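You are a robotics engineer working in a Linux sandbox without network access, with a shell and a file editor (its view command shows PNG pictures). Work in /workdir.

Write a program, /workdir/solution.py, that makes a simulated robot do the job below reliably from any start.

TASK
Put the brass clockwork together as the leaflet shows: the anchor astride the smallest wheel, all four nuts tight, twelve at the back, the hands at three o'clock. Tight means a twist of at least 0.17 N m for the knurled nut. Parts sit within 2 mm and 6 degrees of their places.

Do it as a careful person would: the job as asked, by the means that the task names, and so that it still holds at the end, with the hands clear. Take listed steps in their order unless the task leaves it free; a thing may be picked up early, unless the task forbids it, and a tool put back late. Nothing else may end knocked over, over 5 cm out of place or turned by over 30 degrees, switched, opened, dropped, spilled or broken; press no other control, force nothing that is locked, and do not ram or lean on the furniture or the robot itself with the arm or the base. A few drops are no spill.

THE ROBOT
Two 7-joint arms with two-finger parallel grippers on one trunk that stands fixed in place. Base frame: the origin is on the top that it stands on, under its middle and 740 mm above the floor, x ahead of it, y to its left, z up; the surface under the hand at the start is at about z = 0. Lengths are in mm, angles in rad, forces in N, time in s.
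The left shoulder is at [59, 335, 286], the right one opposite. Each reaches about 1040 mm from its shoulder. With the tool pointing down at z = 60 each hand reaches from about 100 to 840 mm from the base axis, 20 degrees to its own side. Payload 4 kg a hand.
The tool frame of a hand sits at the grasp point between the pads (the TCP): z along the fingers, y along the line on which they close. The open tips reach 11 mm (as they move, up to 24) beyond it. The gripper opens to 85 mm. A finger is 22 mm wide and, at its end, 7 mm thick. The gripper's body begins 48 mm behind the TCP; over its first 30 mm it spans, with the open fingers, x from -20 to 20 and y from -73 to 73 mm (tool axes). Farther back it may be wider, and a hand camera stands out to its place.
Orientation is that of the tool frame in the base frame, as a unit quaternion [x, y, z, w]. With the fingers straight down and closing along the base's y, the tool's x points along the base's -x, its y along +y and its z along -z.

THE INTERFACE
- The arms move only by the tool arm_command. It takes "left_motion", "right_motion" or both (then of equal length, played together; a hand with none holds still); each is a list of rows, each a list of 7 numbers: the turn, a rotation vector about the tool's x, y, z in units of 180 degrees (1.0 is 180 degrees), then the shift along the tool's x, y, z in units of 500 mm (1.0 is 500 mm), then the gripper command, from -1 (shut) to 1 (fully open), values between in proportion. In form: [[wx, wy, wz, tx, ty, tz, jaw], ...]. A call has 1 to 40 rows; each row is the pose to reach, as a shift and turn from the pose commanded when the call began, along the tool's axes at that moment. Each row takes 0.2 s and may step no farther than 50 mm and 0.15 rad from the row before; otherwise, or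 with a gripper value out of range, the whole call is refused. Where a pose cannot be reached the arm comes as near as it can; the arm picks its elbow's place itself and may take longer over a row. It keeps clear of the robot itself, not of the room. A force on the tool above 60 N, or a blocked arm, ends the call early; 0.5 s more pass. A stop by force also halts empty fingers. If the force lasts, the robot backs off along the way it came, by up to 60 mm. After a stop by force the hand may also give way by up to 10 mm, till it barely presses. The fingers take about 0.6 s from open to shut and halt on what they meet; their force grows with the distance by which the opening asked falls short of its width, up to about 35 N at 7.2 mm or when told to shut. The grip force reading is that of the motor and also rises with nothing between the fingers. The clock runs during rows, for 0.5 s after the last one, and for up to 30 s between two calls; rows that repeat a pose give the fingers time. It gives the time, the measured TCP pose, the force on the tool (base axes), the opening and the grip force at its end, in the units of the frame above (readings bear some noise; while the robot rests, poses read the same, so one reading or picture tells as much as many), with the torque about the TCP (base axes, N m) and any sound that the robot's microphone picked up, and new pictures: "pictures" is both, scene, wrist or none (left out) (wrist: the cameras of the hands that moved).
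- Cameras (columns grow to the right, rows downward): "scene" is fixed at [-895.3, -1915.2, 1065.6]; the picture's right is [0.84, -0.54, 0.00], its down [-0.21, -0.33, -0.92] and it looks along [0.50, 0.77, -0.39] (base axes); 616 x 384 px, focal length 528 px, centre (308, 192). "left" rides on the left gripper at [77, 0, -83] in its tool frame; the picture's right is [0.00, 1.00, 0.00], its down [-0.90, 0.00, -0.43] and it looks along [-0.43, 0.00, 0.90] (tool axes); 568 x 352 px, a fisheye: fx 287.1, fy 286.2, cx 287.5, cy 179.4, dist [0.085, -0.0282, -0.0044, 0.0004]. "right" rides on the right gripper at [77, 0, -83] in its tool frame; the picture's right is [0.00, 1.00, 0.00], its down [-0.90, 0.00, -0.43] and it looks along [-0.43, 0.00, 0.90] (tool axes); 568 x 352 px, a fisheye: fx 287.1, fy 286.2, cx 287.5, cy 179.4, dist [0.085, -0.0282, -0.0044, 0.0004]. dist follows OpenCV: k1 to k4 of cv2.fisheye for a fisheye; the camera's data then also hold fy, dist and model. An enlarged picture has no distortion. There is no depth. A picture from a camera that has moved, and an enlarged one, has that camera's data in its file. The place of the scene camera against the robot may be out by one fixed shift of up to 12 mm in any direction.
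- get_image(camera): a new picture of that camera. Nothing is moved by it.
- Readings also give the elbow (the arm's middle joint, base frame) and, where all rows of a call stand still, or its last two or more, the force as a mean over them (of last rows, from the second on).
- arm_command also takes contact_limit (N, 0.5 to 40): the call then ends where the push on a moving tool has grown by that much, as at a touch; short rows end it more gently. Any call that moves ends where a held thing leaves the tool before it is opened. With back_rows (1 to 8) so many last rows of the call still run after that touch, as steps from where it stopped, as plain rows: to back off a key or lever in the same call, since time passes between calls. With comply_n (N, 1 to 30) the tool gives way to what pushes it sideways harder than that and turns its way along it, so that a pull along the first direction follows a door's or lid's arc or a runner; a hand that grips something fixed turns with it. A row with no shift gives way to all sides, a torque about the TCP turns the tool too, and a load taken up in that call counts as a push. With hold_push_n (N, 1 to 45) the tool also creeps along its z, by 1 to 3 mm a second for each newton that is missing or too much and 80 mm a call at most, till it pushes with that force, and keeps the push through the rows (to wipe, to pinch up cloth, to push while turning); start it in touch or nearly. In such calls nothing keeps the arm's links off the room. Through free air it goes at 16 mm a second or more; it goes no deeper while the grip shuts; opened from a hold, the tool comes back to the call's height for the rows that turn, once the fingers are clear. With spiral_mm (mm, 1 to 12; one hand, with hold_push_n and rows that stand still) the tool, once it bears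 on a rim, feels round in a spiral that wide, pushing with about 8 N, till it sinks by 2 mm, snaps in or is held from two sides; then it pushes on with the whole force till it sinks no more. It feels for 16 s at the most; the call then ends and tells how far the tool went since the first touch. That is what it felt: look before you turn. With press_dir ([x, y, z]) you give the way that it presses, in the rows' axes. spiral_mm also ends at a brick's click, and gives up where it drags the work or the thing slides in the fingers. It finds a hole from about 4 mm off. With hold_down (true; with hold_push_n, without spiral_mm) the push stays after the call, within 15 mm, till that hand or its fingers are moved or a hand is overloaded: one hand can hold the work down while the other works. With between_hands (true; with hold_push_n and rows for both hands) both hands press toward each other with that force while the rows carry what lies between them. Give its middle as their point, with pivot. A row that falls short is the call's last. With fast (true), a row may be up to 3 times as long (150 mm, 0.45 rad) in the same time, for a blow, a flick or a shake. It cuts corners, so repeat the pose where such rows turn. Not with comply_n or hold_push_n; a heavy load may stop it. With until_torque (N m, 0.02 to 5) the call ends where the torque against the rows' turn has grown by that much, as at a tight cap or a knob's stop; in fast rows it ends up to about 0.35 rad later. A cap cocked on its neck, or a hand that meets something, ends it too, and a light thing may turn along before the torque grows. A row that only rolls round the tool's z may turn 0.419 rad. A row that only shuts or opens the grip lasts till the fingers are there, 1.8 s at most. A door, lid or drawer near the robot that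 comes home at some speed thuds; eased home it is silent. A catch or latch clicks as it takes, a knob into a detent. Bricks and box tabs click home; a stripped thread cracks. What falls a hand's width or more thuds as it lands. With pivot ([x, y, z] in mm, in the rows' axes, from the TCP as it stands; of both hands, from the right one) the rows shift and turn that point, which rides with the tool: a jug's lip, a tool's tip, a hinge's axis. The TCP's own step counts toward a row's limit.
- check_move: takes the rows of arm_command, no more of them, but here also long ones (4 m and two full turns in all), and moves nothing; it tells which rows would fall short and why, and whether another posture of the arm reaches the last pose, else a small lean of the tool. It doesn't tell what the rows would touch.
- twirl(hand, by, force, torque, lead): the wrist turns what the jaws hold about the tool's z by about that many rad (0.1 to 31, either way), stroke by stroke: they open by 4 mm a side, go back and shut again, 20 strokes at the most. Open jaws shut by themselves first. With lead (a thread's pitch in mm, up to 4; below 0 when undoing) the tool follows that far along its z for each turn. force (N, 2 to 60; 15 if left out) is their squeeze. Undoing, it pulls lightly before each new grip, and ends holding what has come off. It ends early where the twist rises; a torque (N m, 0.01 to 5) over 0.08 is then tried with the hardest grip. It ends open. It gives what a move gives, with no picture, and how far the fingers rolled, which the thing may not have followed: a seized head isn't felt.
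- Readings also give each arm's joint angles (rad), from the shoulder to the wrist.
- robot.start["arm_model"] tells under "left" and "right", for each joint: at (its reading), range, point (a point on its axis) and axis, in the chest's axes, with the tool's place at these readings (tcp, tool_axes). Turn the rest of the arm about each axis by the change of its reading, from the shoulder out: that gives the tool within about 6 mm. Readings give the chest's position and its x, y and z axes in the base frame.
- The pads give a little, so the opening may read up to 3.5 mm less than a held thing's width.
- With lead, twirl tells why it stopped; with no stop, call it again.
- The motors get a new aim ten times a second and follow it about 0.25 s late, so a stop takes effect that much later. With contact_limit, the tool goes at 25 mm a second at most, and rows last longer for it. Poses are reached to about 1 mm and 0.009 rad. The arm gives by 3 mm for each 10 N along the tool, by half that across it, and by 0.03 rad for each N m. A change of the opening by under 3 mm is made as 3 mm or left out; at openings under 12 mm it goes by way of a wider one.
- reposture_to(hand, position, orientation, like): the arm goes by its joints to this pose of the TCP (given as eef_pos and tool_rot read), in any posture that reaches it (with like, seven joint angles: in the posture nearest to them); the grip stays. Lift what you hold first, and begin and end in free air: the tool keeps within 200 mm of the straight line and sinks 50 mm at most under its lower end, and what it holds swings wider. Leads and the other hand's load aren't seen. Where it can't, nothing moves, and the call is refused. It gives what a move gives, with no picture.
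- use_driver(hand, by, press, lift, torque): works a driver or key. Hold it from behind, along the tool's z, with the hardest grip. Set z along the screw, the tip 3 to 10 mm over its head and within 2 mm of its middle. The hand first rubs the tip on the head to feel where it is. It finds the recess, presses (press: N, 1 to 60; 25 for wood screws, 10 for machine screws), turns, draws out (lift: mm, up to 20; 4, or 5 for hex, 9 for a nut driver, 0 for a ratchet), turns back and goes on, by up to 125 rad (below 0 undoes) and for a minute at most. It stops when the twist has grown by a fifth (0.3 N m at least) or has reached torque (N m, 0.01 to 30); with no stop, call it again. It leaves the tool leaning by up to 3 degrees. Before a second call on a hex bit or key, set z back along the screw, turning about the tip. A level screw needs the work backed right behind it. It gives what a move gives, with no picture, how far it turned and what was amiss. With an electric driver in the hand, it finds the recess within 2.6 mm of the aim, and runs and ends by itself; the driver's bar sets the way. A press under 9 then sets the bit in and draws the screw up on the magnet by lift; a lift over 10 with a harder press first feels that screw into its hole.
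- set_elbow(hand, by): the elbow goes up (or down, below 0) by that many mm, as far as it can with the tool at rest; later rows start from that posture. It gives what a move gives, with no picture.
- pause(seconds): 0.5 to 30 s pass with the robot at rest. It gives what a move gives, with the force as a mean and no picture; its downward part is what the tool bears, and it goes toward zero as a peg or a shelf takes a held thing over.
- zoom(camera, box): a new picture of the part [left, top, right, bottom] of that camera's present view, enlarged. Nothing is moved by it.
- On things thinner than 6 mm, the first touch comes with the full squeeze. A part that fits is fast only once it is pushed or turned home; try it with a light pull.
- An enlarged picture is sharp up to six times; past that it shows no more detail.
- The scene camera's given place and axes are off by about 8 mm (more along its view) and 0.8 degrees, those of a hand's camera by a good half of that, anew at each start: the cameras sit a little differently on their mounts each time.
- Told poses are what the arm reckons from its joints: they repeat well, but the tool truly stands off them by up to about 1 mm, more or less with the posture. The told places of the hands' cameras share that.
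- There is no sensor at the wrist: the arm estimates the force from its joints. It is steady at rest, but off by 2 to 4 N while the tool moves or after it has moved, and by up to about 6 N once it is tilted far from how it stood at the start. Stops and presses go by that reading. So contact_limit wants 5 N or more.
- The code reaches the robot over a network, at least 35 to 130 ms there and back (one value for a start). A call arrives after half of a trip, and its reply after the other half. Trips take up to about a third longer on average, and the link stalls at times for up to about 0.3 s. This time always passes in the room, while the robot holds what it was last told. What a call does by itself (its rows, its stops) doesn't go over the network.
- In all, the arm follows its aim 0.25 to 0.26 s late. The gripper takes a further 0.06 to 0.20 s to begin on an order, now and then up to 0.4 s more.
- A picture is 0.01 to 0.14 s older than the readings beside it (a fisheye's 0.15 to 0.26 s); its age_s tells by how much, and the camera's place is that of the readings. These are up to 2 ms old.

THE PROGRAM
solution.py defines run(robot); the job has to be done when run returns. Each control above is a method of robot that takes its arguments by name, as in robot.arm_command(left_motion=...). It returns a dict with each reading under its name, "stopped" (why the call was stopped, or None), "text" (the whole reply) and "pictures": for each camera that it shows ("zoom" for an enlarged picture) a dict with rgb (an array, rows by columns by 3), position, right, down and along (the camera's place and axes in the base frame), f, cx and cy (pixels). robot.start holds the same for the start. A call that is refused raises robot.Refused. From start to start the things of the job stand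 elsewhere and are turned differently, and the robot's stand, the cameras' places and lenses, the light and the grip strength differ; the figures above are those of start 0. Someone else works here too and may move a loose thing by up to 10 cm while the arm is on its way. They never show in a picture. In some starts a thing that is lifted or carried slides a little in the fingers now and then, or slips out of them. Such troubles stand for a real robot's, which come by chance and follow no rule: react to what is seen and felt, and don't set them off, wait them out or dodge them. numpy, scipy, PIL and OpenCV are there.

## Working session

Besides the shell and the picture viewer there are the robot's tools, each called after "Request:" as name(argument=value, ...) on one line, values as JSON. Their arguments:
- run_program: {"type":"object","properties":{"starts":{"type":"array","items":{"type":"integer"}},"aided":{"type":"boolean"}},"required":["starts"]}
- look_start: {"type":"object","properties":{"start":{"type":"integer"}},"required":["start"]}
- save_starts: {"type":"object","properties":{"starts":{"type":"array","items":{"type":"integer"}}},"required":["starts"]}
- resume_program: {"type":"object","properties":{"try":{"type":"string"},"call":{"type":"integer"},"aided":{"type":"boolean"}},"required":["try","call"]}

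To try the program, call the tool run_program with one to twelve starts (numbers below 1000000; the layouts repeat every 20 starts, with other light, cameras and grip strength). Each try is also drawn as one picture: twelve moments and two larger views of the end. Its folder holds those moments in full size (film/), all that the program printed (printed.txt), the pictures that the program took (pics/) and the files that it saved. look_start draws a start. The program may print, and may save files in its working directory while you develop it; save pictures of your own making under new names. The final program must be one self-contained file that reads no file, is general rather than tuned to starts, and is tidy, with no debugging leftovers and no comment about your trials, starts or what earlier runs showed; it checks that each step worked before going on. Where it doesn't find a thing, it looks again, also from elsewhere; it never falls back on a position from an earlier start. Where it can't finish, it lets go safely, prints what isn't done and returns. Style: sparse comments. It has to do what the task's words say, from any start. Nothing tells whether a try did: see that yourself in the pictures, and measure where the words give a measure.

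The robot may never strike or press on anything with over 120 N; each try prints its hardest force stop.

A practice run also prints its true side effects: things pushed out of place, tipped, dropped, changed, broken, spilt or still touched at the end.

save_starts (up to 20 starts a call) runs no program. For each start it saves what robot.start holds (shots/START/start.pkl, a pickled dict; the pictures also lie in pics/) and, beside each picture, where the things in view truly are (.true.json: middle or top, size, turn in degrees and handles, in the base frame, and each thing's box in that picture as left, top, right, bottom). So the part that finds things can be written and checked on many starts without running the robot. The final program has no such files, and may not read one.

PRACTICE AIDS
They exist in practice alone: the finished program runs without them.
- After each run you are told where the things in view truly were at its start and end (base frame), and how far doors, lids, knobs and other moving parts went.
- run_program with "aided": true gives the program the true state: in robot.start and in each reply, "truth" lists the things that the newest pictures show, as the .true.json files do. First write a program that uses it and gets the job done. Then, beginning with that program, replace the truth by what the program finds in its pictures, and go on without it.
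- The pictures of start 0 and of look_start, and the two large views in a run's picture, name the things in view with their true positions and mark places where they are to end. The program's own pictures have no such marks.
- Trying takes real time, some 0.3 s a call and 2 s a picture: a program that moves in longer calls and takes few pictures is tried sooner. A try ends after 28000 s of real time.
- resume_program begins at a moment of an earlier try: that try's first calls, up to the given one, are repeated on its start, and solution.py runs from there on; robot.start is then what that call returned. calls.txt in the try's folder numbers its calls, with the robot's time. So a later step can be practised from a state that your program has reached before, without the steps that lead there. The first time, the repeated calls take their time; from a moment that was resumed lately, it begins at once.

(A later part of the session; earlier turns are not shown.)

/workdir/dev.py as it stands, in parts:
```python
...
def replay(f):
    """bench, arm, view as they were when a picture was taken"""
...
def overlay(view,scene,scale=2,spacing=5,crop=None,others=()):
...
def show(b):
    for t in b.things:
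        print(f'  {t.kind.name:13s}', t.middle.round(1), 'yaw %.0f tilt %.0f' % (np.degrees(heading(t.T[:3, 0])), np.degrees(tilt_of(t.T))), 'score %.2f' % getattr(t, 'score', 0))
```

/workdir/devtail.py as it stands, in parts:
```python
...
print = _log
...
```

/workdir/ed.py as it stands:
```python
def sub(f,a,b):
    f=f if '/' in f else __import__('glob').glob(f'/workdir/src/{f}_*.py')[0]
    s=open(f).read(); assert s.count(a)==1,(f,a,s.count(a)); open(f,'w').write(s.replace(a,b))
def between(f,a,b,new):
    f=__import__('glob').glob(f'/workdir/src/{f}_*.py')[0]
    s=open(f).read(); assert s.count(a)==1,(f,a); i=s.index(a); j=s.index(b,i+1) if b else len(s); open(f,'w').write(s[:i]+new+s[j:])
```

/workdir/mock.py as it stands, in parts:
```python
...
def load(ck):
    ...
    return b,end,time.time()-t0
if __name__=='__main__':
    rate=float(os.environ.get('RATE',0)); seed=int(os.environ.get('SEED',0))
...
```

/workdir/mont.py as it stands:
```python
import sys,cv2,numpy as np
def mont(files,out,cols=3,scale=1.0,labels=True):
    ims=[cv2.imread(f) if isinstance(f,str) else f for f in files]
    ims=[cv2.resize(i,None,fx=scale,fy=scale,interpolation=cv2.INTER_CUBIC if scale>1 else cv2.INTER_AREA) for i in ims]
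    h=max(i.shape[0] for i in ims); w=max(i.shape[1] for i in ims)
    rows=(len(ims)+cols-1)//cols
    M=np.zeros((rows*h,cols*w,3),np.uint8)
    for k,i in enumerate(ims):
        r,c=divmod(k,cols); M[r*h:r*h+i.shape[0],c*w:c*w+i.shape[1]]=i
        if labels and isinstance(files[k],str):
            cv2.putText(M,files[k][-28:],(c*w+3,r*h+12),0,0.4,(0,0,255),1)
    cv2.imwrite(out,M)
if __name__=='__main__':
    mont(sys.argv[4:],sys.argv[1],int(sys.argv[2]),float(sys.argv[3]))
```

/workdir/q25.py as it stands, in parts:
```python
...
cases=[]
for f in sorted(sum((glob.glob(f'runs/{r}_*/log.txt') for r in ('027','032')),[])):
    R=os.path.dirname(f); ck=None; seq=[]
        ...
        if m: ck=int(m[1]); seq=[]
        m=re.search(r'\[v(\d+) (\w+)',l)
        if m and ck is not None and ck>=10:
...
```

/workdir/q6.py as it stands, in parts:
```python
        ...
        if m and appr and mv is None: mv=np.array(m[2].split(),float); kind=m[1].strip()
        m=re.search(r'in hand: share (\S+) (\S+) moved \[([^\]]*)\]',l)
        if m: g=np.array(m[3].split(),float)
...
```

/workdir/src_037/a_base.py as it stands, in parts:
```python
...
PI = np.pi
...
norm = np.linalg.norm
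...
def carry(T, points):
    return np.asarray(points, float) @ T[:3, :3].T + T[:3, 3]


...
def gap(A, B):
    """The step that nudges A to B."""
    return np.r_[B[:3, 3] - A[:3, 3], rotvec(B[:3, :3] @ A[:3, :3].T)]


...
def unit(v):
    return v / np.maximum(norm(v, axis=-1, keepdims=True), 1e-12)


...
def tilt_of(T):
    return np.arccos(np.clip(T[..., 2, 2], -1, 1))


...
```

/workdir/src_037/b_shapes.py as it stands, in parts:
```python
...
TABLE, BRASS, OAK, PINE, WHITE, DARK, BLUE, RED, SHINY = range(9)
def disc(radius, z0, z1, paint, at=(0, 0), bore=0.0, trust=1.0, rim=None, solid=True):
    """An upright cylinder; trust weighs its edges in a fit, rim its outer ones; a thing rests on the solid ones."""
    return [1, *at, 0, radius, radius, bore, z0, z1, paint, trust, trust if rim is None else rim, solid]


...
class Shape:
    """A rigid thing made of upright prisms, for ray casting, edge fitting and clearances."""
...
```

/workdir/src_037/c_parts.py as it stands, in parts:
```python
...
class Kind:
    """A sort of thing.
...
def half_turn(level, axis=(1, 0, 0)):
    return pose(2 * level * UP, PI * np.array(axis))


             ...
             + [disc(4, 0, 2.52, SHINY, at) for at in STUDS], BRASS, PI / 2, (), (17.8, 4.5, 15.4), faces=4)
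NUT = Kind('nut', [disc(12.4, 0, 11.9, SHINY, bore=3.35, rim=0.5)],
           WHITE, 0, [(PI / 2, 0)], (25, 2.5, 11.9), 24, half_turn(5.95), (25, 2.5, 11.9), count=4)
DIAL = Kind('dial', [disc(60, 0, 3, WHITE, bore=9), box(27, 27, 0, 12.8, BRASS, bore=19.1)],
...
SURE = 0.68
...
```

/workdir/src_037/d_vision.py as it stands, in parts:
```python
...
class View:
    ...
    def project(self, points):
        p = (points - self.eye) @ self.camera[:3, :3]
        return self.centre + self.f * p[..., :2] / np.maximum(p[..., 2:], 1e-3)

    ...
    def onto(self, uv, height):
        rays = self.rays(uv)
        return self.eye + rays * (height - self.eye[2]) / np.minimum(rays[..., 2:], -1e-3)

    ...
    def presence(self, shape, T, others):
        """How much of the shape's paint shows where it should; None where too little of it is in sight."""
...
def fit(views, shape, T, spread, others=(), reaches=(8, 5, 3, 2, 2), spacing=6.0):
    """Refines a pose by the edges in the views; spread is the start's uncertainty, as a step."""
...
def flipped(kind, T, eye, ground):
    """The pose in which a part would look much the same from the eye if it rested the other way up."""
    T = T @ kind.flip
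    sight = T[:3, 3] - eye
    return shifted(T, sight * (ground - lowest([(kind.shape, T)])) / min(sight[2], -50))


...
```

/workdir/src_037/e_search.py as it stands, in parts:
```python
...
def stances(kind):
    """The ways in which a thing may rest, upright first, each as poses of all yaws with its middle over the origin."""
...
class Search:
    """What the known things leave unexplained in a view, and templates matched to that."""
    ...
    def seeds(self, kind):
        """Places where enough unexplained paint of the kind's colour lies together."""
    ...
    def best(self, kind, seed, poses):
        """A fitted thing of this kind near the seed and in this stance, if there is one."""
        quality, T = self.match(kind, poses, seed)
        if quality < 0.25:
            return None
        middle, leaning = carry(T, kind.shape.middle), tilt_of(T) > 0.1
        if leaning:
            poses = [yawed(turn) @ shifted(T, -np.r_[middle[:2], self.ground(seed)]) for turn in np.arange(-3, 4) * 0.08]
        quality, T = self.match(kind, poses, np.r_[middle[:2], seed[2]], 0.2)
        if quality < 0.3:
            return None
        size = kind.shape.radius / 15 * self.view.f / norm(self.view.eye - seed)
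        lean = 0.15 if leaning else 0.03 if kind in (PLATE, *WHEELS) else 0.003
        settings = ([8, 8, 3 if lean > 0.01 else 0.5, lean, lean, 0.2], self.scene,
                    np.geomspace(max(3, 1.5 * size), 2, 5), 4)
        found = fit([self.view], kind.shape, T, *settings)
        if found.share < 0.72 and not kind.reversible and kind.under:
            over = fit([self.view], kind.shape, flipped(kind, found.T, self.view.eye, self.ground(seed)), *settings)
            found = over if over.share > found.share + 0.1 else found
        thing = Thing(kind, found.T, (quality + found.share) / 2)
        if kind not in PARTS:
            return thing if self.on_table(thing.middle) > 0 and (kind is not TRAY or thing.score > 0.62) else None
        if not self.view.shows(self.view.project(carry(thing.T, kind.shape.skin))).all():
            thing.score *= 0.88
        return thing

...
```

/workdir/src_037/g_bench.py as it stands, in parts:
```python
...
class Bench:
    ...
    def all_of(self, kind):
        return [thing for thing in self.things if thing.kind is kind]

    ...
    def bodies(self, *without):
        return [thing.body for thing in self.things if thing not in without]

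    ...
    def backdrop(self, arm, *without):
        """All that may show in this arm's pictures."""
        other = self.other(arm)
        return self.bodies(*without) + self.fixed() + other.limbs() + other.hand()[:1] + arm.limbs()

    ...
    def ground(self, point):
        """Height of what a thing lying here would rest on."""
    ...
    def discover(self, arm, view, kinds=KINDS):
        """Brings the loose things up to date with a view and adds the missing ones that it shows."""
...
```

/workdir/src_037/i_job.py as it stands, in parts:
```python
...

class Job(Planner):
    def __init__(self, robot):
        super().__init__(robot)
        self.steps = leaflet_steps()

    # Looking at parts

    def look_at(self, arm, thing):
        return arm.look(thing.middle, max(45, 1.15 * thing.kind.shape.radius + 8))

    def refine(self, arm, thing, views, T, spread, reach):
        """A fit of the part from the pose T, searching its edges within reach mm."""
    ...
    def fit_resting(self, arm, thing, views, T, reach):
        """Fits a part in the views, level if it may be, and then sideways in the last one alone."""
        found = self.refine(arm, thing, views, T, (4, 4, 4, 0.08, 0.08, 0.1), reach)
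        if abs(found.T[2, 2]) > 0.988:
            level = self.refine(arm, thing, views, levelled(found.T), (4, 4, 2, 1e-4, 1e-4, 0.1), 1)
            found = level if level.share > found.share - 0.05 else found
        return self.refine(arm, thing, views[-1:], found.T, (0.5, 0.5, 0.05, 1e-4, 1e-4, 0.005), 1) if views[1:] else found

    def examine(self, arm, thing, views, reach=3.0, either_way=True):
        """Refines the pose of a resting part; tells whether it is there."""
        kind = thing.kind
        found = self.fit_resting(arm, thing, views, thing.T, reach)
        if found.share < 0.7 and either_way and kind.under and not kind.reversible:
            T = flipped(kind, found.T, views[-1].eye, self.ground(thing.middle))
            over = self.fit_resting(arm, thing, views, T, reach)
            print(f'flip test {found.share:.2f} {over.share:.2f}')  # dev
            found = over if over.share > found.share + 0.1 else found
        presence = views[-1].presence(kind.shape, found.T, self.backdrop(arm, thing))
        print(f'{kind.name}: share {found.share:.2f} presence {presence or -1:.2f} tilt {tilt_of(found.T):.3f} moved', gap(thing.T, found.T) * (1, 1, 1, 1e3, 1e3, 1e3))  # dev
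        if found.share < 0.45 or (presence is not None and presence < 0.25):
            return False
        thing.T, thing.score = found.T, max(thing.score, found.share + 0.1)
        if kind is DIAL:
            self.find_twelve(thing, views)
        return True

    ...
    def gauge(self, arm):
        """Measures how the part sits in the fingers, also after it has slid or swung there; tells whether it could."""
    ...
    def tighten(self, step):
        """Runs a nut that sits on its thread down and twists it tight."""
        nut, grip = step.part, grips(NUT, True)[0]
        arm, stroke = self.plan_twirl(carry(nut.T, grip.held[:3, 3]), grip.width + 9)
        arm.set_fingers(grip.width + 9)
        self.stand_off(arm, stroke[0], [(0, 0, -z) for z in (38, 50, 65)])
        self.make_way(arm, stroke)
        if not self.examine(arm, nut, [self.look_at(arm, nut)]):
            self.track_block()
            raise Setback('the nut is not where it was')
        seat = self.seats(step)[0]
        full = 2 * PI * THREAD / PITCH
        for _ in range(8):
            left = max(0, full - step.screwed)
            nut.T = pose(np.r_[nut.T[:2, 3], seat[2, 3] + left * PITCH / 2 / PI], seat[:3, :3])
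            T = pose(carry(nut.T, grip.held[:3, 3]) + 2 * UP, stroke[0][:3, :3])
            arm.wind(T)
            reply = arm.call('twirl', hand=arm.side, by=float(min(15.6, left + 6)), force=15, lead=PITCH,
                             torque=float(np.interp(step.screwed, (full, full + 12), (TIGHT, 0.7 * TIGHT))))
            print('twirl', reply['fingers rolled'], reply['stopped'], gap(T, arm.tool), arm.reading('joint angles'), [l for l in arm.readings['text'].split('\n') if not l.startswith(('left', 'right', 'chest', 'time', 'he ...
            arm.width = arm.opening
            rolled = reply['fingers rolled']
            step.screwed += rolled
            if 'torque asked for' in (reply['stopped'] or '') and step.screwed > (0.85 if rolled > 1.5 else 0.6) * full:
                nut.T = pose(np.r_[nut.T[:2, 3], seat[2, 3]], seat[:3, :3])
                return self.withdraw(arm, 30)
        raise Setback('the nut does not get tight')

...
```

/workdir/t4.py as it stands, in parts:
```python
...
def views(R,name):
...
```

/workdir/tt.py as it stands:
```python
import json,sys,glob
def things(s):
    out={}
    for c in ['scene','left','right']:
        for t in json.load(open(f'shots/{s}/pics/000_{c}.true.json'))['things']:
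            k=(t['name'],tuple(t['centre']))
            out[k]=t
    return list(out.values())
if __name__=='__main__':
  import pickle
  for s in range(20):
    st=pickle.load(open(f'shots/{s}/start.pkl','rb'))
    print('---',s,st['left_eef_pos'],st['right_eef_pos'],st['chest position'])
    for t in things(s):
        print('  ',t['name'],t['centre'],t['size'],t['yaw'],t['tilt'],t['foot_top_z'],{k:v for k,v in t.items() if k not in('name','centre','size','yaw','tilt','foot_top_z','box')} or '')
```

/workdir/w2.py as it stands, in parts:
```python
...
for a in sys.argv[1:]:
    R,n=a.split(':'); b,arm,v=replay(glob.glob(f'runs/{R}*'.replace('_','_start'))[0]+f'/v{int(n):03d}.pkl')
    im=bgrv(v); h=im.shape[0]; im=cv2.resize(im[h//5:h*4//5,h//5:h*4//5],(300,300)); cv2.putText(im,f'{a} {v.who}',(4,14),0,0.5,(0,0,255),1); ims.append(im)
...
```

View /workdir/v/a.png

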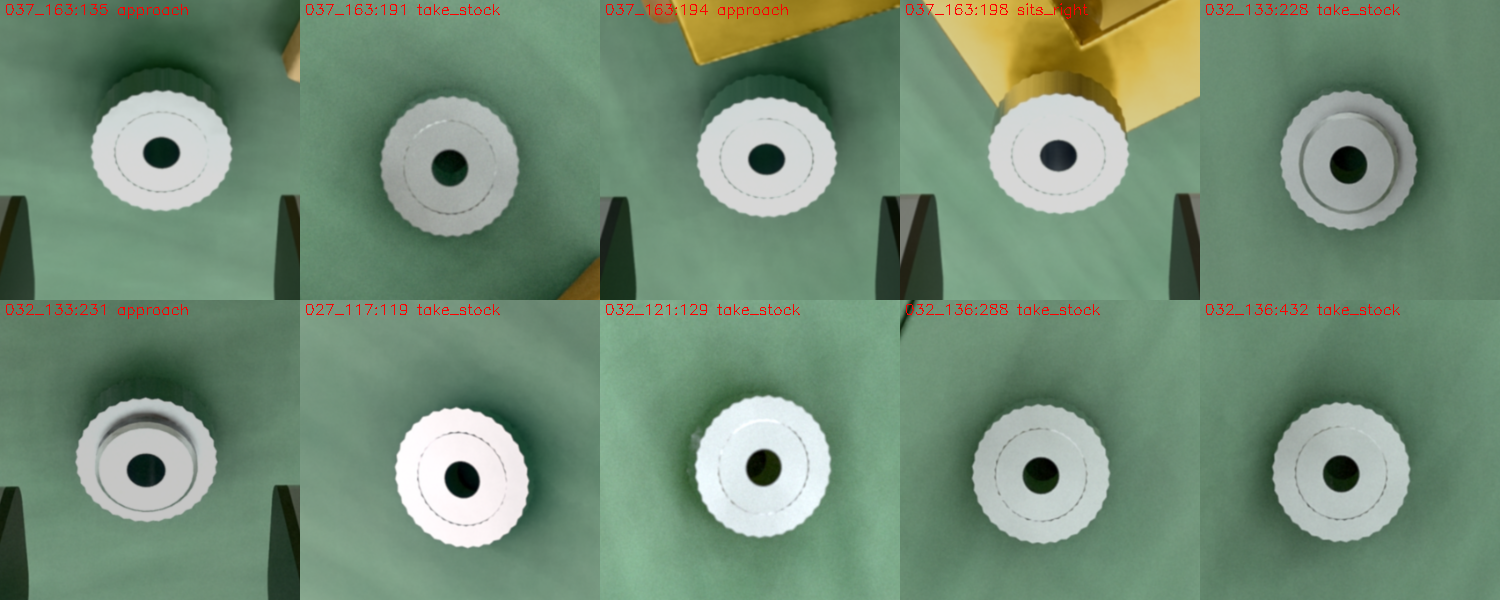

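```bash
cd /workdir && sed -n '/^def cast/,/^def [a-z]*(/p' src/b_shapes.py | head -30; sed -n '/    def edges/,/^def/p' src/b_shapes.py | head -40; cat > q30.py <<'E'
from dev import *
def get(a):
    R,n=a.split(':'); return replay(glob.glob(f'runs/{R}*'.replace('_','_start'))[0]+f'/v{int(n):03d}.pkl')
edge=['037_163:%d'%n for n in (138,142,144,148,185,187,188)]+['037_149:%d'%n for n in (144,148,150,170,172,175,177,198,200,201)]
up=['037_163:134','037_163:135','037_163:191','037_163:194','027_117:119','037_149:139','037_149:140']
over=['032_133:228','032_133:230','032_133:231']
C={a:get(a) for a in edge+up+over}
def nut(b,v): 
    c=v.onto(v.size/2.0,8); return min([t for t in b.all_of(NUT)],key=lambda t:norm(t.middle-c))
if __name__=='__main__':
  for r,h in [(12.3,0.1),(8.5,2.5),(8.5,3),(9,3),(8,3),(8.5,3.5)]:
    shape=Shape([disc(r,0,h,SHINY,bore=3.35,rim=0.5),disc(12.4,h,11.9,SHINY,bore=3.35,rim=0.5)])
    print('r,h',r,h)
    for grp in (edge,up,over):
        out=[]
        for a in grp:
            b,arm,v=C[a]; t=nut(b,v); o=b.backdrop(arm,t)
            s=[fit([v],shape,T,(4,4,2,0.08,0.08,0.1),o,(14,8,5,3,2.5,2.5)).share for T in (t.T,t.T@NUT.flip)]
            out.append('%.0f/%.0f'%(100*s[0],100*s[1]))
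        print('   ',' '.join(out))
E
python q30.py
```

```text
    def edges(self, eye, step):
        """Points on the edges and contours as seen from eye, their tangents and their weights."""
        rows = []
        for k in range(len(self.prisms)):
            z0, z1 = self.z0[k], self.z1[k]
            for a, b, trust in ((self.a[k], self.b[k], self.rim[k]), (self.bore[k], self.bore[k], self.trust[k])):
                if a <= 0 or trust <= 0:
                    continue
                xy, out = self._outline(k, a, b, step * (2.5 if max(a, b) > 45 else 1))
                one = np.ones((len(xy), 1))
                rows += [np.c_[xy, z * one, -out[:, 1], out[:, 0], 0 * one, trust * one] for z in (z0, z1)]
                if z1 - z0 < 2.5:
                    continue
                if self.round[k]:
                    to = eye[:2] - (self.x[k], self.y[k])
                    side = heading(to) + np.arccos(min(1, a / norm(to))) * np.array([1, -1])
                    posts = a * np.c_[np.cos(side), np.sin(side)] + (self.x[k], self.y[k])
                else:
                    posts = self._corners(k, a, b)
                count = max(1, int((z1 - z0) / step / 1.5))
                for (x, y), i in itertools.product(posts, range(count)):
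                    rows.append([[x, y, z0 + (i + 0.5) / count * (z1 - z0), 0, 0, 1, trust]])
        rows = np.vstack(rows)
        return rows[:, :3], rows[:, 3:6], rows[:, 6]


def clearance(bodies, scene, enough=30.0):
r,h 12.3 0.1
    49/63 53/63 49/66 46/46 46/71 51/67 49/65 50/45 62/39 25/33 58/44 23/26 53/42 25/31 61/51 17/8 78/61
    70/91 57/90 70/92 66/92 65/91 73/91 57/89
    43/64 56/67 36/58
r,h 8.5 2.5
    45/34 44/36 44/34 39/27 52/41 49/54 56/49 30/39 39/51 19/12 21/47 20/13 39/43 22/10 46/43 10/7 62/87
    79/65 89/63 80/73 98/68 78/69 82/70 81/58
    50/62 61/69 53/61
r,h 8.5 3
    59/33 66/36 60/33 40/26 67/42 64/46 63/58 31/40 38/47 19/15 20/45 25/13 39/49 19/15 49/62 10/12 60/89
    78/63 89/60 80/75 97/68 78/72 82/70 82/56
    50/64 61/71 52/62
r,h 9 3
    57/33 69/35 56/33 42/30 67/44 63/45 71/58 27/41 36/44 19/13 20/45 23/13 38/54 19/13 50/58 14/12 52/89
    78/49 89/52 80/60 97/58 78/54 82/52 82/48
    50/79 61/81 52/65
r,h 8 3
    60/33 63/34 61/34 36/35 64/42 68/50 73/58 33/43 41/50 19/12 19/50 25/14 39/50 19/17 36/57 9/12 43/89
    78/66 89/61 80/75 97/66 78/73 82/70 82/56
    50/70 61/73 52/72
r,h 8.5 3.5
    44/32 37/37 46/33 32/26 47/41 57/38 53/51 30/36 38/41 19/13 21/39 22/12 39/34 21/12 45/44 11/10 54/87
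    79/66 80/52 80/70 89/58 77/71 81/66 82/52
    49/66 61/70 52/62
```

```bash
cd /workdir && grep -n "def cast" -A32 src/*.py | cut -d- -f3- | head -60; sed -n '/def presence/,/^    def /p' src/d_vision.py; grep -n "SHINY" src/a_base.py src/d_vision.py
```

```text
src/b_shapes.py:92:    def cast(self, eye, rays):
        """Range to the first prism along each unit ray, that prism, and whether a flat face is hit."""
        ox, oy = self._local(eye[0] - self.x, eye[1] - self.y)
        dx, dy = self._local(rays[:, :1], rays[:, 1:2])
        dd = np.maximum(dx * dx + dy * dy, 1e-12)
        mid = -(ox * dx + oy * dy) / dd
        miss = ox * ox + oy * oy - mid * mid * dd

        def through(a, b):
            half = np.sqrt(np.abs(a * a - miss) / dd) * np.sign(a * a - miss)
            (x0, x1), (y0, y1) = span(-a, a, ox, dx), span(-b, b, oy, dy)
            return (np.where(self.round, mid - half, np.maximum(x0, y0)),
                    np.where(self.round, mid + half, np.minimum(x1, y1)))

        lid, floor = span(self.z0, self.z1, eye[2], rays[:, 2:])
        enter, leave = through(self.a, self.b)
        enter, leave = np.maximum(enter, lid), np.minimum(leave, floor)
        near, far = through(self.bore, self.bore)
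        hit = np.where((self.bore > 0) & (near < enter) & (enter < far), far, enter)
        hit = np.where((hit < leave) & (hit > 0), hit, np.inf)
        k = hit.argmin(1)
        rows = np.arange(len(rays))
        return hit[rows, k], k, hit[rows, k] == lid[rows, k]

    def edges(self, eye, step):
        """Points on the edges and contours as seen from eye, their tangents and their weights."""
        rows = []
        for k in range(len(self.prisms)):
            z0, z1 = self.z0[k], self.z1[k]
            for a, b, trust in ((self.a[k], self.b[k], self.rim[k]), (self.bore[k], self.bore[k], self.trust[k])):
                if a <= 0 or trust <= 0:
                    continue
                xy, out = self._outline(k, a, b, step * (2.5 if max(a, b) > 45 else 1))

src/d_vision.py:13:def cast(scene, eye, rays):
    """Range, paint and surface number of the first hit among (shape, pose) pairs."""
    depth = np.full(len(rays), np.inf)
    paint = np.full(len(rays), TABLE)
    surface = np.full(len(rays), -1)
    for n, (shape, T) in enumerate(scene):
        to = carry(T, shape.middle) - eye
        near = np.flatnonzero(to @ to - (rays @ to) ** 2 < (shape.radius + 3) ** 2)
        if len(near):
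            t, k, lid = shape.cast(carry(inv(T), eye), rays[near] @ T[:3, :3])
            first = t < depth[near]
            i, k = near[first], k[first]
            skyward = lid[first] != (shape.radius < 50 and abs(T[2, 2]) < 0.5)
            depth[i], paint[i] = t[first], np.where((shape.paint[k] == SHINY) & skyward, WHITE, shape.paint[k])
            surface[i] = 1000 * n + 2 * k + lid[first]
    return depth, paint, surface


class View:
    """An undistorted picture with its camera's pose, and what hides part of it."""

    def __init__(self, picture, camera, gains=(1, 1, 1), hiding=()):
        self.camera, self.eye, self.hiding = camera, camera[:3, 3], list(hiding)
        self.f, self.centre = picture['f'], np.array([picture['cx'], picture['cy']]) - 0.5
        rgb = np.minimum(picture['rgb'] / np.float32(255) * np.float32(gains), np.float32(min(*gains, 1)))
        self.rgb = cv2.GaussianBlur(rgb, (0, 0), 0.7)
    def presence(self, shape, T, others):
        """How much of the shape's paint shows where it should; None where too little of it is in sight."""
        middle = carry(T, shape.middle)
        across = np.dstack([*np.mgrid[-12:13, -12:13], np.zeros((25, 25))]).reshape(-1, 3) * shape.radius / 12
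        points = middle + across @ self.camera[:3, :3].T
        uv = self.project(points)
        paint = cast([(shape, T)], self.eye, unit(points - self.eye))[1]
        due = (paint != TABLE) & (paint != SHINY)
        seen = due & self.shows(uv) & (cast([(shape, T), *others, *self.hiding], self.eye, unit(points - self.eye))[2] < 1000)
        if seen.sum() < 0.7 * max(1, due.sum()):
            return None
        u, v = np.rint(uv[seen]).astype(int).T
        return self.paints[v, u, paint[seen]].mean()

    def edge_points(self, shape, T, others, spacing):
src/d_vision.py:26:            depth[i], paint[i] = t[first], np.where((shape.paint[k] == SHINY) & skyward, WHITE, shape.paint[k])
src/d_vision.py:61:                SHINY: np.full(hue.shape, 0.5)}
src/d_vision.py:96:        due = (paint != TABLE) & (paint != SHINY)
```

```bash
cd /workdir && python - <<'E'
from ed import *
sub('c','''NUT = Kind('nut', [disc(12.4, 0, 11.9, SHINY, bore=3.35, rim=0.5)],
           WHITE, 0, [(PI / 2, 0)], (25, 2.5, 11.9), 24, half_turn(5.95), (25, 2.5, 11.9), count=4)''','''NUT = Kind('nut', [disc(8.9, 0, 3, SHINY, bore=3.35, rim=0.5), disc(12.4, 3, 11.9, SHINY, bore=3.35, rim=0.5)],
           WHITE, 0, [(PI / 2, 0)], (25, 2.5, 11.9), 24, half_turn(7.45), (25, 4.5, 11.9), count=4)''')
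E
cat > q31.py <<'E'
from q30 import *
sets={'037_163':((138,142,144,148,185,187,188),(136,137,139,140,141,143,147,149,184,186)),'037_149':((144,148,150,170,172,175,177,198,200,201),(141,142,143,145,147,149,151,169,171,174,176,197,199))}
truth={}
for R,(near,wide) in sets.items():
    b,arm,v=C[f'{R}:{near[-1]}']; t=nut(b,v); vs=[C[f'{R}:{n}'][2] for n in near]; o=b.bodies(t)
    f=max((fit(vs,NUT.shape,T,(4,4,2,0.08,0.08,0.1),o,(20,14,8,5,3,2.5,2.5)) for T in (t.T,t.T@NUT.flip)),key=lambda f:f.share)
    print(R,f.share,carry(f.T,NUT.shape.middle),f.T[:3,2]); truth[R]=f.T
    print(' near',['%.2f/%.2f p%.2f'%(*[fit([v],NUT.shape,T,(4,4,2,0.08,0.08,0.1),o,(8,5,3,2.5,2.5)).share for T in (f.T,f.T@NUT.flip)],v.presence(NUT.shape,f.T,o)) for v in vs])
    for n in wide:
        b,arm,v=get(f'{R}:{n}'); b.things=[t for t in b.things if t.seated or t.kind is not NUT]
        S=Search(v,b.backdrop(arm),b.ground,b.on_table); m=carry(f.T,NUT.shape.middle)
        offs=[S.best(NUT,s,p) for s in S.seeds(NUT) if norm(s-m)<30 for p in stances(NUT)]
        print('  ',n,v.who,'%.2f'%unit(v.eye-m)[2],[('%.2f'%t.score,'%.0f mm'%norm(t.middle-m),'%.0f deg'%np.degrees(np.arccos(t.T[:3,2]@f.T[:3,2]))) for t in offs if t])
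pickle.dump(truth,open('/tmp/truth.pkl','wb'))
E
python q31.py
```

```text
037_163 0.31873958491137705 [ 289.99 -122.97    9.69] [ 0.82  0.58 -0.01]
 near ['0.48/0.36 p0.77', '0.49/0.34 p0.75', '0.50/0.38 p0.78', '0.46/0.24 p0.78', '0.44/0.30 p0.75', '0.63/0.43 p0.74', '0.72/0.46 p0.58']
   136 search_near 1.00 [('0.35', '7 mm', '91 deg'), ('0.76', '3 mm', '3 deg')]
   137 take_stock 0.94 [('0.32', '5 mm', '91 deg'), ('0.64', '4 mm', '178 deg')]
   139 search_near 0.99 [('0.30', '6 mm', '91 deg'), ('0.72', '3 mm', '1 deg')]
   140 search_near 0.99 [('0.34', '8 mm', '91 deg'), ('0.77', '3 mm', '3 deg')]
   141 take_stock 0.98 [('0.29', '8 mm', '91 deg'), ('0.63', '3 mm', '178 deg')]
   143 take_stock 0.95 [('0.37', '7 mm', '89 deg'), ('0.69', '4 mm', '179 deg')]
   147 take_stock 0.98 [('0.29', '7 mm', '91 deg'), ('0.64', '3 mm', '2 deg')]
   149 search_near 0.97 [('0.32', '7 mm', '91 deg'), ('0.78', '3 mm', '6 deg')]
   184 take_stock 0.99 [('0.26', '7 mm', '91 deg'), ('0.78', '3 mm', '1 deg')]
   186 take_stock 0.89 [('0.38', '6 mm', '91 deg'), ('0.67', '3 mm', '178 deg')]
037_149 0.4050020404593949 [336.59 119.86  11.24] [-0.91 -0.4  -0.04]
 near ['0.47/0.19 p0.80', '0.60/0.29 p0.84', '0.73/0.60 p0.83', '0.51/0.31 p0.84', '0.72/0.62 p0.76', '0.71/0.32 p0.84', '0.73/0.63 p0.80', '0.52/0.26 p0.81', '0.82/0.48 p0.69', '0.90/0.54 p0.48']
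   141 search_near 0.87 [('0.30', '4 mm', '151 deg')]
   142 search_near 0.90 [('0.45', '10 mm', '92 deg'), ('0.72', '3 mm', '177 deg')]
   143 take_stock 0.98 [('0.31', '8 mm', '88 deg'), ('0.74', '2 mm', '7 deg')]
   145 search_near 0.98 [('0.27', '5 mm', '92 deg'), ('0.72', '1 mm', '2 deg')]
   147 take_stock 0.98 [('0.33', '8 mm', '92 deg'), ('0.81', '1 mm', '1 deg')]
   149 take_stock 0.60 [('0.53', '13 mm', '92 deg'), ('0.34', '13 mm', '55 deg')]
   151 search_near 0.98 [('0.28', '6 mm', '92 deg'), ('0.62', '2 mm', '174 deg')]
   169 take_stock 0.98 [('0.30', '8 mm', '92 deg'), ('0.66', '2 mm', '1 deg')]
   171 take_stock 0.59 [('0.55', '14 mm', '92 deg'), ('0.46', '12 mm', '136 deg')]
   174 take_stock 0.98 [('0.31', '9 mm', '92 deg'), ('0.75', '1 mm', '2 deg')]
   176 take_stock 0.59 [('0.51', '14 mm', '92 deg'), ('0.45', '12 mm', '126 deg')]
   197 take_stock 0.98 [('0.32', '9 mm', '92 deg'), ('0.70', '2 mm', '2 deg')]
   199 take_stock 0.78 [('0.36', '6 mm', '92 deg'), ('0.76', '2 mm', '1 deg')]
```

```bash
cd /workdir && cat > q32.py <<'E'
from q30 import *
import dev, builtins
truth=pickle.load(open('/tmp/truth.pkl','rb')); P=builtins.print; dev.print=lambda *a:None
seqs={'037_163':(136,(137,138),(141,142),(143,144),(147,148),(184,185),(186,187),(None,188)),'037_149':(142,(143,144),(147,148),(149,150),(169,170),(171,172),(174,175),(176,177),(197,198),(199,200),(None,201))}
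for R,seq in seqs.items():
    T0=truth[R]; m=carry(T0,NUT.shape.middle); t=None
    def st(t): return 'gone' if t is None else '%.2f %.0fmm %.0fdeg'%(t.score,norm(t.middle-m),np.degrees(np.arccos(t.T[:3,2]@T0[:3,2])))
    def scene(n):
        b,arm,v=get(f'{R}:{n}'); b.things=[x for x in b.things if x.seated or x.kind is not NUT]+[x for x in b.all_of(NUT) if not x.seated and norm(x.middle-m)>40 and x.score>SURE]+([t] if t else []); return b,arm,v
    def find(b): return next((x for x in b.all_of(NUT) if norm(x.middle-m)<30),None)
    b,arm,v=scene(seq[0]); b.discover(arm,v,[NUT]); t=find(b); P(R,st(t))
    for w,n in seq[1:]:
        if w: b,arm,v=scene(w); b.discover(arm,v,[NUT]); t=find(b)
        a=st(t)
        if t: b,arm,v=scene(n); ok=b.examine(arm,t,[v],5)
        P('  ',w,a,'|',n,ok,st(t))
E
python q32.py
```

```text
037_163 0.76 3mm 3deg
   137 0.64 4mm 178deg | 138 True 0.69 5mm 1deg
   141 0.69 5mm 1deg | 142 True 0.75 7mm 0deg
   143 0.69 4mm 179deg | 144 False 0.69 4mm 179deg
   147 0.64 3mm 2deg | 148 False 0.64 3mm 2deg
   184 0.78 3mm 1deg | 185 True 0.79 5mm 1deg
   186 0.79 5mm 1deg | 187 True 0.79 4mm 1deg
   None 0.79 4mm 1deg | 188 True 0.80 3mm 1deg
037_149 0.72 3mm 177deg
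   143 0.74 2mm 7deg | 144 False 0.74 2mm 7deg
   147 0.81 1mm 1deg | 148 True 0.81 5mm 2deg
   149 0.54 5mm 2deg | 150 True 0.72 2mm 177deg
   169 0.66 2mm 1deg | 170 False 0.66 2mm 1deg
   171 0.55 14mm 92deg | 172 False 0.55 14mm 92deg
   174 0.75 1mm 2deg | 175 True 0.80 4mm 1deg
   176 0.54 4mm 1deg | 177 True 0.83 3mm 3deg
   197 0.70 2mm 2deg | 198 True 0.81 4mm 1deg
   199 0.81 5mm 1deg | 200 True 0.93 4mm 1deg
   None 0.93 4mm 1deg | 201 True 0.99 3mm 1deg
```

```bash
cd /workdir && cat > q33.py <<'E'
from q30 import *
truth=pickle.load(open('/tmp/truth.pkl','rb')); ims=[]
for a in ['037_163:144','037_163:148','037_163:142','037_163:185','037_149:144','037_149:170','037_149:150','037_149:148']:
    b,arm,v=C[a]; T=truth[a[:7]]; f=fit([v],NUT.shape,T,(4,4,2,0.08,0.08,0.1),[],(14,8,5,3,2.5,2.5))
    im=overlay(v,[(NUT.shape,f.T)],scale=2,spacing=6,crop=(carry(f.T,NUT.shape.middle),200)); cv2.putText(im,f'{a} {f.share:.2f}',(4,14),0,0.5,(0,0,255),1); ims.append(im)
mont(ims,'v/a.png',4)
E
python q33.py
```

```text
(no output)
```

View /workdir/v/a.png

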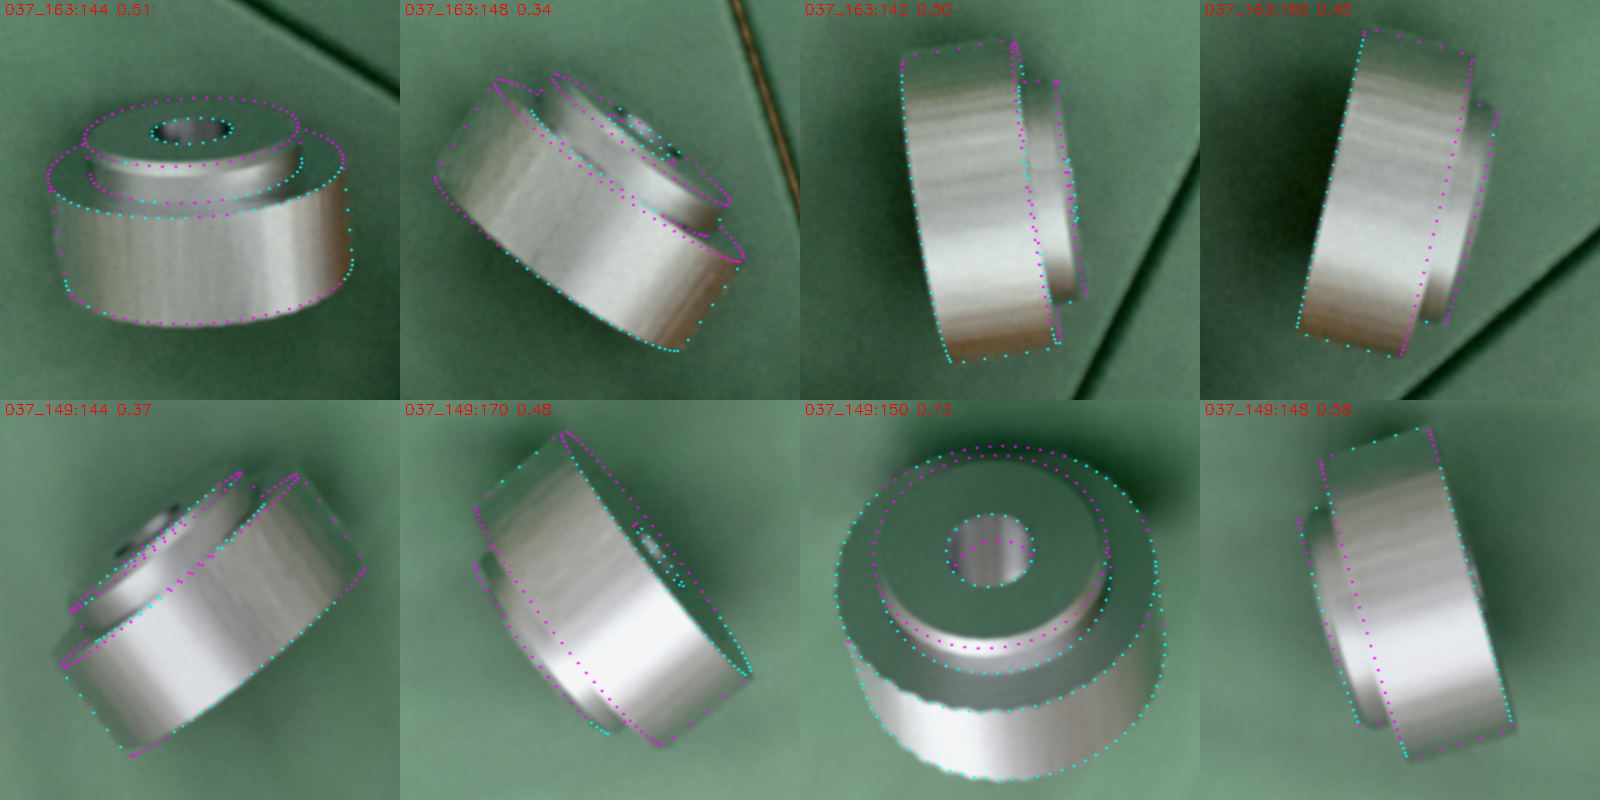

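```bash
cd /workdir && grep -n "flipped\|reversible" src/*.py mock.py | cut -c1-170; grep -n "def stance_list" -A6 mock.py; grep -n "def land" -A22 mock.py | cut -c1-200
```

```text
src/c_parts.py:17:        self.reversible = under == hold
src/d_vision.py:198:def flipped(kind, T, eye, ground):
src/e_search.py:108:        if found.share < 0.72 and not kind.reversible and kind.under:
src/e_search.py:109:            over = fit([self.view], kind.shape, flipped(kind, found.T, self.view.eye, self.ground(seed)), *settings)
src/h_plan.py:72:        label = np.eye(4) if kind.reversible else frame
src/i_job.py:40:        if found.share < 0.7 and either_way and kind.under and not kind.reversible:
src/i_job.py:41:            T = flipped(kind, found.T, views[-1].eye, self.ground(thing.middle))
32:def stance_list(kind):
33-    if kind in WHEELS:
34-        lv=kind.flip[2,3]/2-1.5; R=kind.radius
35-        lean=np.arctan2(lv,R-6) if kind is not WHEELS[0] else 0
36-        return [0,lean,lean,PI-np.arctan2(47-lv,R-6),PI]
37-    return {ANCHOR:[0,PI/2,PI/2,PI/2,1.12,2.34],PILLAR:[0,PI/2,PI/2],NUT:[0,0,PI/2],HOUR:[0,0,PI],MINUTE:[0,0,PI]}.get(kind,[0])
38-class Mock(Job):
40:    def land(self,thing,tilt,spread):
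41-        k=thing.kind; c=thing.middle*(1,1,0)
42-        for n in range(400):
43-            T=yawed(self.rnd.uniform(0,7))@pose(turn=(0,tilt,0))@yawed(self.rnd.uniform(0,7) if k is not ANCHOR else self.rnd.choice([2.3,-2.3,2.62,-2.62]) if tilt==PI/2 else 0)
44-            p=c+self.rnd.normal(0,spread+n/4,3)*(1,1,0)
45-            T=shifted(T,p-carry(T,k.shape.middle)*(1,1,0)+(min(8,self.ground(p))+0.3-lowest([(k.shape,T)]))*UP)
46-            if self.on_table(p)>40 and clearance([(k.shape,T)],self.bodies(thing)+self.fixed(),1)>0.1: break
47-        t=Thing(k,T); t.oriented=True; self.limbo.append(t); quiet('landed',k.name,t.middle.round(),'tilt %.2f'%tilt)
48-    def discover(self,arm,view,kinds=None):
49-        self.things+=self.limbo; self.limbo=[]
50-    def sight_work(self,*a): pass
51-    def examine(self,arm,thing,views,reach=3,either_way=0): thing.oriented=True; thing.score=1; return True
52-    def gauge(self,arm): return True
53-    def sight_load(self,a,b): return True
54-    def sight_seat(self,arm,step): return np.eye(4)
55-    def sight_block(self,arm): return True
56-    def lower(self,arm,goal,marks,force=6):
57-        h=6.4 if arm.load and arm.load.kind is NUT and goal[2,3]>60 else 0
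58-        if not arm.load and force==5: h=-4.5
59-        arm.move(shifted(goal,h*UP)); return h
60-    def close_on(self,arm,thing,grip,back):
61-        arm.mock_width=grip.width-1
62-        ok=super().close_on(arm,thing,grip,back)
```

```bash
cd /workdir && python - <<'E'
from ed import *
sub('c','''NUT = Kind('nut', [disc(8.9, 0, 3, SHINY, bore=3.35, rim=0.5), disc(12.4, 3, 11.9, SHINY, bore=3.35, rim=0.5)],
           WHITE, 0, [(PI / 2, 0)], (25, 2.5, 11.9), 24, half_turn(7.45), (25, 4.5, 11.9), count=4)''','''NUT = Kind('nut', [disc(8.1, 0, 0.8, SHINY, bore=3.35, rim=0.5), disc(8.9, 0.8, 2.9, SHINY, bore=3.35, rim=0.2),
                   disc(12.4, 2.9, 11.9, SHINY, bore=3.35, rim=0.5)],
           WHITE, 0, [(PI / 2, 0)], (25, 2.5, 11.9), 24, half_turn(7.4), (25, 5.2, 11.9), count=4)''')
sub('d','''def flipped(kind, T, eye, ground):
    """The pose in which a part would look much the same from the eye if it rested the other way up."""
    T = T @ kind.flip
''','''def grounded(kind, T, eye, ground):
    """The pose shifted along the line of sight until the part rests on the ground."""
''')
sub('e','''            over = fit([self.view], kind.shape, flipped(kind, found.T, self.view.eye, self.ground(seed)), *settings)''',
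'''            T = grounded(kind, found.T @ kind.flip, self.view.eye, self.ground(seed))
            over = fit([self.view], kind.shape, T, *settings)''')
sub('i','''            T = flipped(kind, found.T, views[-1].eye, self.ground(thing.middle))''','''            T = grounded(kind, found.T @ kind.flip, views[-1].eye, self.ground(thing.middle))''')
sub('i','''over.share > found.share + 0.1 else found
        presence''','''over.share > found.share + (0.03 if on_rim(kind, T) else 0.1) else found
        presence''')
sub('i','''        if found.share < 0.45 or (presence is not None and presence < 0.25):''','''        if found.share < (0.3 if on_rim(kind, found.T) else 0.45) or (presence is not None and presence < 0.25):''')
sub('i','''            found = level if level.share > found.share - 0.05 else found
''','''            found = level if level.share > found.share - 0.05 else found
        elif on_rim(thing.kind, found.T):
            T = grounded(NUT, found.T, views[-1].eye, self.ground(thing.middle))
            found = self.refine(arm, thing, views, T, (4, 4, 0.5, 0.08, 0.08, 0.1), 1)
''')
sub('i','''

class Job(Planner):''','''

def on_rim(kind, T):
    """Whether a nut stands on its rim; its faces then mirror the table and few of its edges show."""
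    return kind is NUT and abs(T[2, 2]) < 0.2


class Job(Planner):''')
sub('./mock.py','NUT:[0,0,PI/2]','NUT:[0,PI,PI/2]')
E
python q32.py; cat > q34.py <<'E'
from q30 import *
import dev, builtins
P=builtins.print; dev.print=lambda *a:None
for w,n in [('032_133:227','032_133:228'),('032_133:229','032_133:230'),(None,'032_133:231')]:
    if w:
        b,arm,v=get(w); t=nut(b,v); m=t.middle; b.things.remove(t); b.things=[x for x in b.things if x.seated or x.kind is not NUT]; b.discover(arm,v,[NUT]); t=min(b.all_of(NUT),key=lambda x:norm(x.middle-m)); P(w,t.score,t.middle,tilt_of(t.T))
    b,arm,v=get(n); t=nut(b,v); ok=b.examine(arm,t,[v],5); P(n,ok,t.score,t.middle,tilt_of(t.T))
E
python q34.py
```

```text
037_163 0.78 3mm 2deg
   137 0.78 3mm 2deg | 138 True 0.78 3mm 0deg
   141 0.78 3mm 0deg | 142 True 0.78 3mm 0deg
   143 0.78 3mm 0deg | 144 True 0.78 3mm 0deg
   147 0.78 3mm 0deg | 148 True 0.78 3mm 7deg
   184 0.58 3mm 179deg | 185 True 0.73 3mm 1deg
   186 0.73 3mm 1deg | 187 True 0.77 3mm 1deg
   None 0.77 3mm 1deg | 188 True 0.82 3mm 1deg
037_149 0.76 3mm 6deg
   143 0.76 2mm 6deg | 144 True 0.76 3mm 7deg
   147 0.79 1mm 0deg | 148 True 0.79 2mm 0deg
   149 0.79 2mm 0deg | 150 True 0.84 2mm 2deg
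   169 0.72 3mm 3deg | 170 True 0.72 2mm 2deg
   171 0.72 3mm 2deg | 172 True 0.85 2mm 3deg
   174 0.85 2mm 3deg | 175 True 0.85 1mm 1deg
   176 0.85 2mm 1deg | 177 True 0.85 2mm 3deg
   197 0.85 2mm 3deg | 198 True 0.85 1mm 0deg
   199 0.85 1mm 0deg | 200 True 0.91 2mm 2deg
   None 0.91 2mm 2deg | 201 True 0.94 2mm 2deg
032_133:227 0.8250198732680223 [349.68 554.1    5.93] 0.00015260525022048267
032_133:228 True 0.9166974738139249 [349.76 553.83   7.28] 3.1415925998628924
032_133:229 0.8341949153014853 [350.39 554.43   5.93] 0.0001325547869002318
032_133:230 True 0.9480212836714333 [350.33 554.57   7.16] 3.1415925401059304
032_133:231 True 0.8464266009190503 [350.24 554.25   7.17] 3.1415926041682325
```

```bash
cd /workdir && python - <<'E'
from ed import *
sub('i',"if not self.examine(arm, nut, [self.look_at(arm, nut)]):","if not self.examine(arm, nut, [self.look_at(arm, nut)], either_way=False):")
E
cat > q35.py <<'E'
from dev import *
import dev, builtins, re, collections
P=builtins.print; L=[]; dev.print=lambda *a:L.append(' '.join(map(str,a)))
S=collections.defaultdict(list)
for d in sorted(glob.glob('runs/037_start1*'))[int(sys.argv[1])::2]:
    lines=open(d+'/log.txt').read().split('\n')
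    for a,l in zip(lines,lines[1:]):
        m=re.search(r'\[v(\d+) (\w+)',a); k=re.search(r' nut(?: in hand)?: share ([\d.]+) (?:presence \S+ tilt (\S+)|([\d.]+))',l)
        if not(m and k) or (k[2] and float(k[2])>0.1) or float(k[1])<0.4: continue
        b,arm,v=replay(f'{d}/v{m[1]}.pkl')
        if m[2]=='gauge':
            t=arm.load; T=t.T; b.look_at=lambda *a:v; b.gauge(arm); sh=float(re.search(r'share \S+ (\S+)',L[-1])[1]); old=float(k[3])
        else:
            t=min(b.all_of(NUT),key=lambda t:norm(v.project(t.middle)-v.size/2)); T=t.T; b.examine(arm,t,[v],5 if m[2]=='take_stock' else 3); sh=float(re.search(r'share (\S+)',L[-1])[1]); old=float(k[1])
        mv=[float(x) for x in re.findall(r'-?\d+\.\d*',l.split('moved')[1])][:3]
        S[m[2]].append((old,sh,gap(T,t.T)[2]-mv[2],tilt_of(t.T)))
for k,x in S.items():
    x=np.array(x); P(k,len(x),'old',np.percentile(x[:,0],(0,50)),'new',np.percentile(x[:,1],(0,50)),'dz',np.percentile(x[:,2],(0,50,100)),'max tilt %.2f'%x[:,3].max())
E
(python q35.py 0 & python q35.py 1; wait)
```

```text
take_stock 30 old [0.74 0.82] new [0.74 0.82] dz [-0.12  0.01 12.63] max tilt 3.04
approach 27 old [0.61 0.78] new [0.79 0.9 ] dz [-1.89 -0.14  1.19] max tilt 0.00
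gauge 26 old [0.55 0.73] new [0.8  0.93] dz [-3.18 -0.06  1.26] max tilt 0.02
sits_right 24 old [0.68 0.79] new [0.88 0.95] dz [-0.22 -0.02  0.2 ] max tilt 0.00
tighten 24 old [0.74 0.79] new [0.86 0.94] dz [-0.19  0.04  0.13] max tilt 0.00
take_stock 30 old [0.72 0.82] new [0.68 0.82] dz [-0.08  0.02  0.19] max tilt 0.00
approach 29 old [0.72 0.79] new [0.78 0.91] dz [-0.8  -0.16  0.72] max tilt 0.00
gauge 28 old [0.66 0.72] new [0.82 0.92] dz [-1.17 -0.12  0.78] max tilt 0.03
sits_right 24 old [0.77 0.79] new [0.91 0.95] dz [-0.22 -0.03  0.09] max tilt 0.00
tighten 24 old [0.77 0.79] new [0.89 0.95] dz [-0.13  0.03  0.18] max tilt 0.00
```

```bash
cd /workdir && (timeout 500 python q18.py nut 7 > /tmp/n1.txt 2>&1 & S0=7 timeout 500 python q18.py nut 14 > /tmp/n2.txt 2>&1; wait); cat /tmp/n1.txt /tmp/n2.txt | cut -c1-300
```

```text
0 60 ok cpu 23 landed [ 116. -114.    6.] tilt 3.14 | left False lean 1.79 tool 1.35 | Setback: no free way for the left arm | landed [129.  60.   6.] tilt 0.00 | Setback: the needs another grip | right True lean 0.00 tool 0.00
1 103 ok cpu 16 landed [ 292. -122.   13.] tilt 1.57 | left False lean 1.35 tool 0.38 | right True lean 0.00 tool 0.00
2 106 FAILED cpu 10 landed [294. 127.   6.] tilt 3.14 | Setback: no grip on the nut | Setback: no grip on the nut | Setback: no grip on the nut | Setback: no grip on the nut | Setback: no grip on the nut
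3 113 ok cpu 12 landed [ 222. -119.   13.] tilt 1.57 | right False lean 1.20 tool 0.40 | right True lean 0.00 tool 0.00
4 69 FAILED cpu 23 landed [ 411. -100.    6.] tilt 3.14 | Setback: no grip on the nut | Setback: no grip on the nut | Setback: no grip on the nut | Setback: no grip on the nut | Setback: no grip on the nut
5 110 ok cpu 15 landed [196. -61.  13.] tilt 1.57 | left False lean 1.79 tool 0.31 | landed [ 455. -448.    6.] tilt 0.00 | right True lean 0.00 tool 0.00
6 115 FAILED cpu 25 landed [  32. -109.    6.] tilt 3.14 | Setback: no grip on the nut | Setback: no grip on the nut | Setback: no grip on the nut | Setback: no grip on the nut | Setback: no grip on the nut
7 60 ok cpu 15 landed [160. -86.  13.] tilt 1.57 | left False lean 1.35 tool 0.29 | left True lean 0.00 tool 0.00
8 103 ok cpu 9 landed [ 233. -174.    6.] tilt 3.14 | left False lean 2.09 tool 1.05 | handed over [532. 108. 128.]
9 106 FAILED cpu 10 landed [433. 161.  13.] tilt 1.57 | Setback: no grip on the nut | Setback: no grip on the nut | Setback: no grip on the nut | Setback: no grip on the nut | Setback: no grip on the nut
10 113 FAILED cpu 25 landed [ 209. -102.    6.] tilt 3.14 | Setback: no grip on the nut | Setback: no grip on the nut | Setback: no grip on the nut | Setback: no grip on the nut | Setback: no grip on the nut
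11 69 ok cpu 12 landed [399. -43.  13.] tilt 1.57 | left False lean 0.90 tool 0.67 | left True lean 0.00 tool 0.00
12 110 FAILED cpu 21 landed [199. -96.   6.] tilt 3.14 | Setback: no grip on the nut | Setback: no grip on the nut | Setback: no grip on the nut | Setback: no grip on the nut | Setback: no grip on the nut
13 115 ok cpu 22 landed [ 161. -109.   13.] tilt 1.57 | right False lean 1.50 tool 0.17 | landed [ 382. -451.    6.] tilt 0.00 | right True lean 0.00 tool 0.00
```

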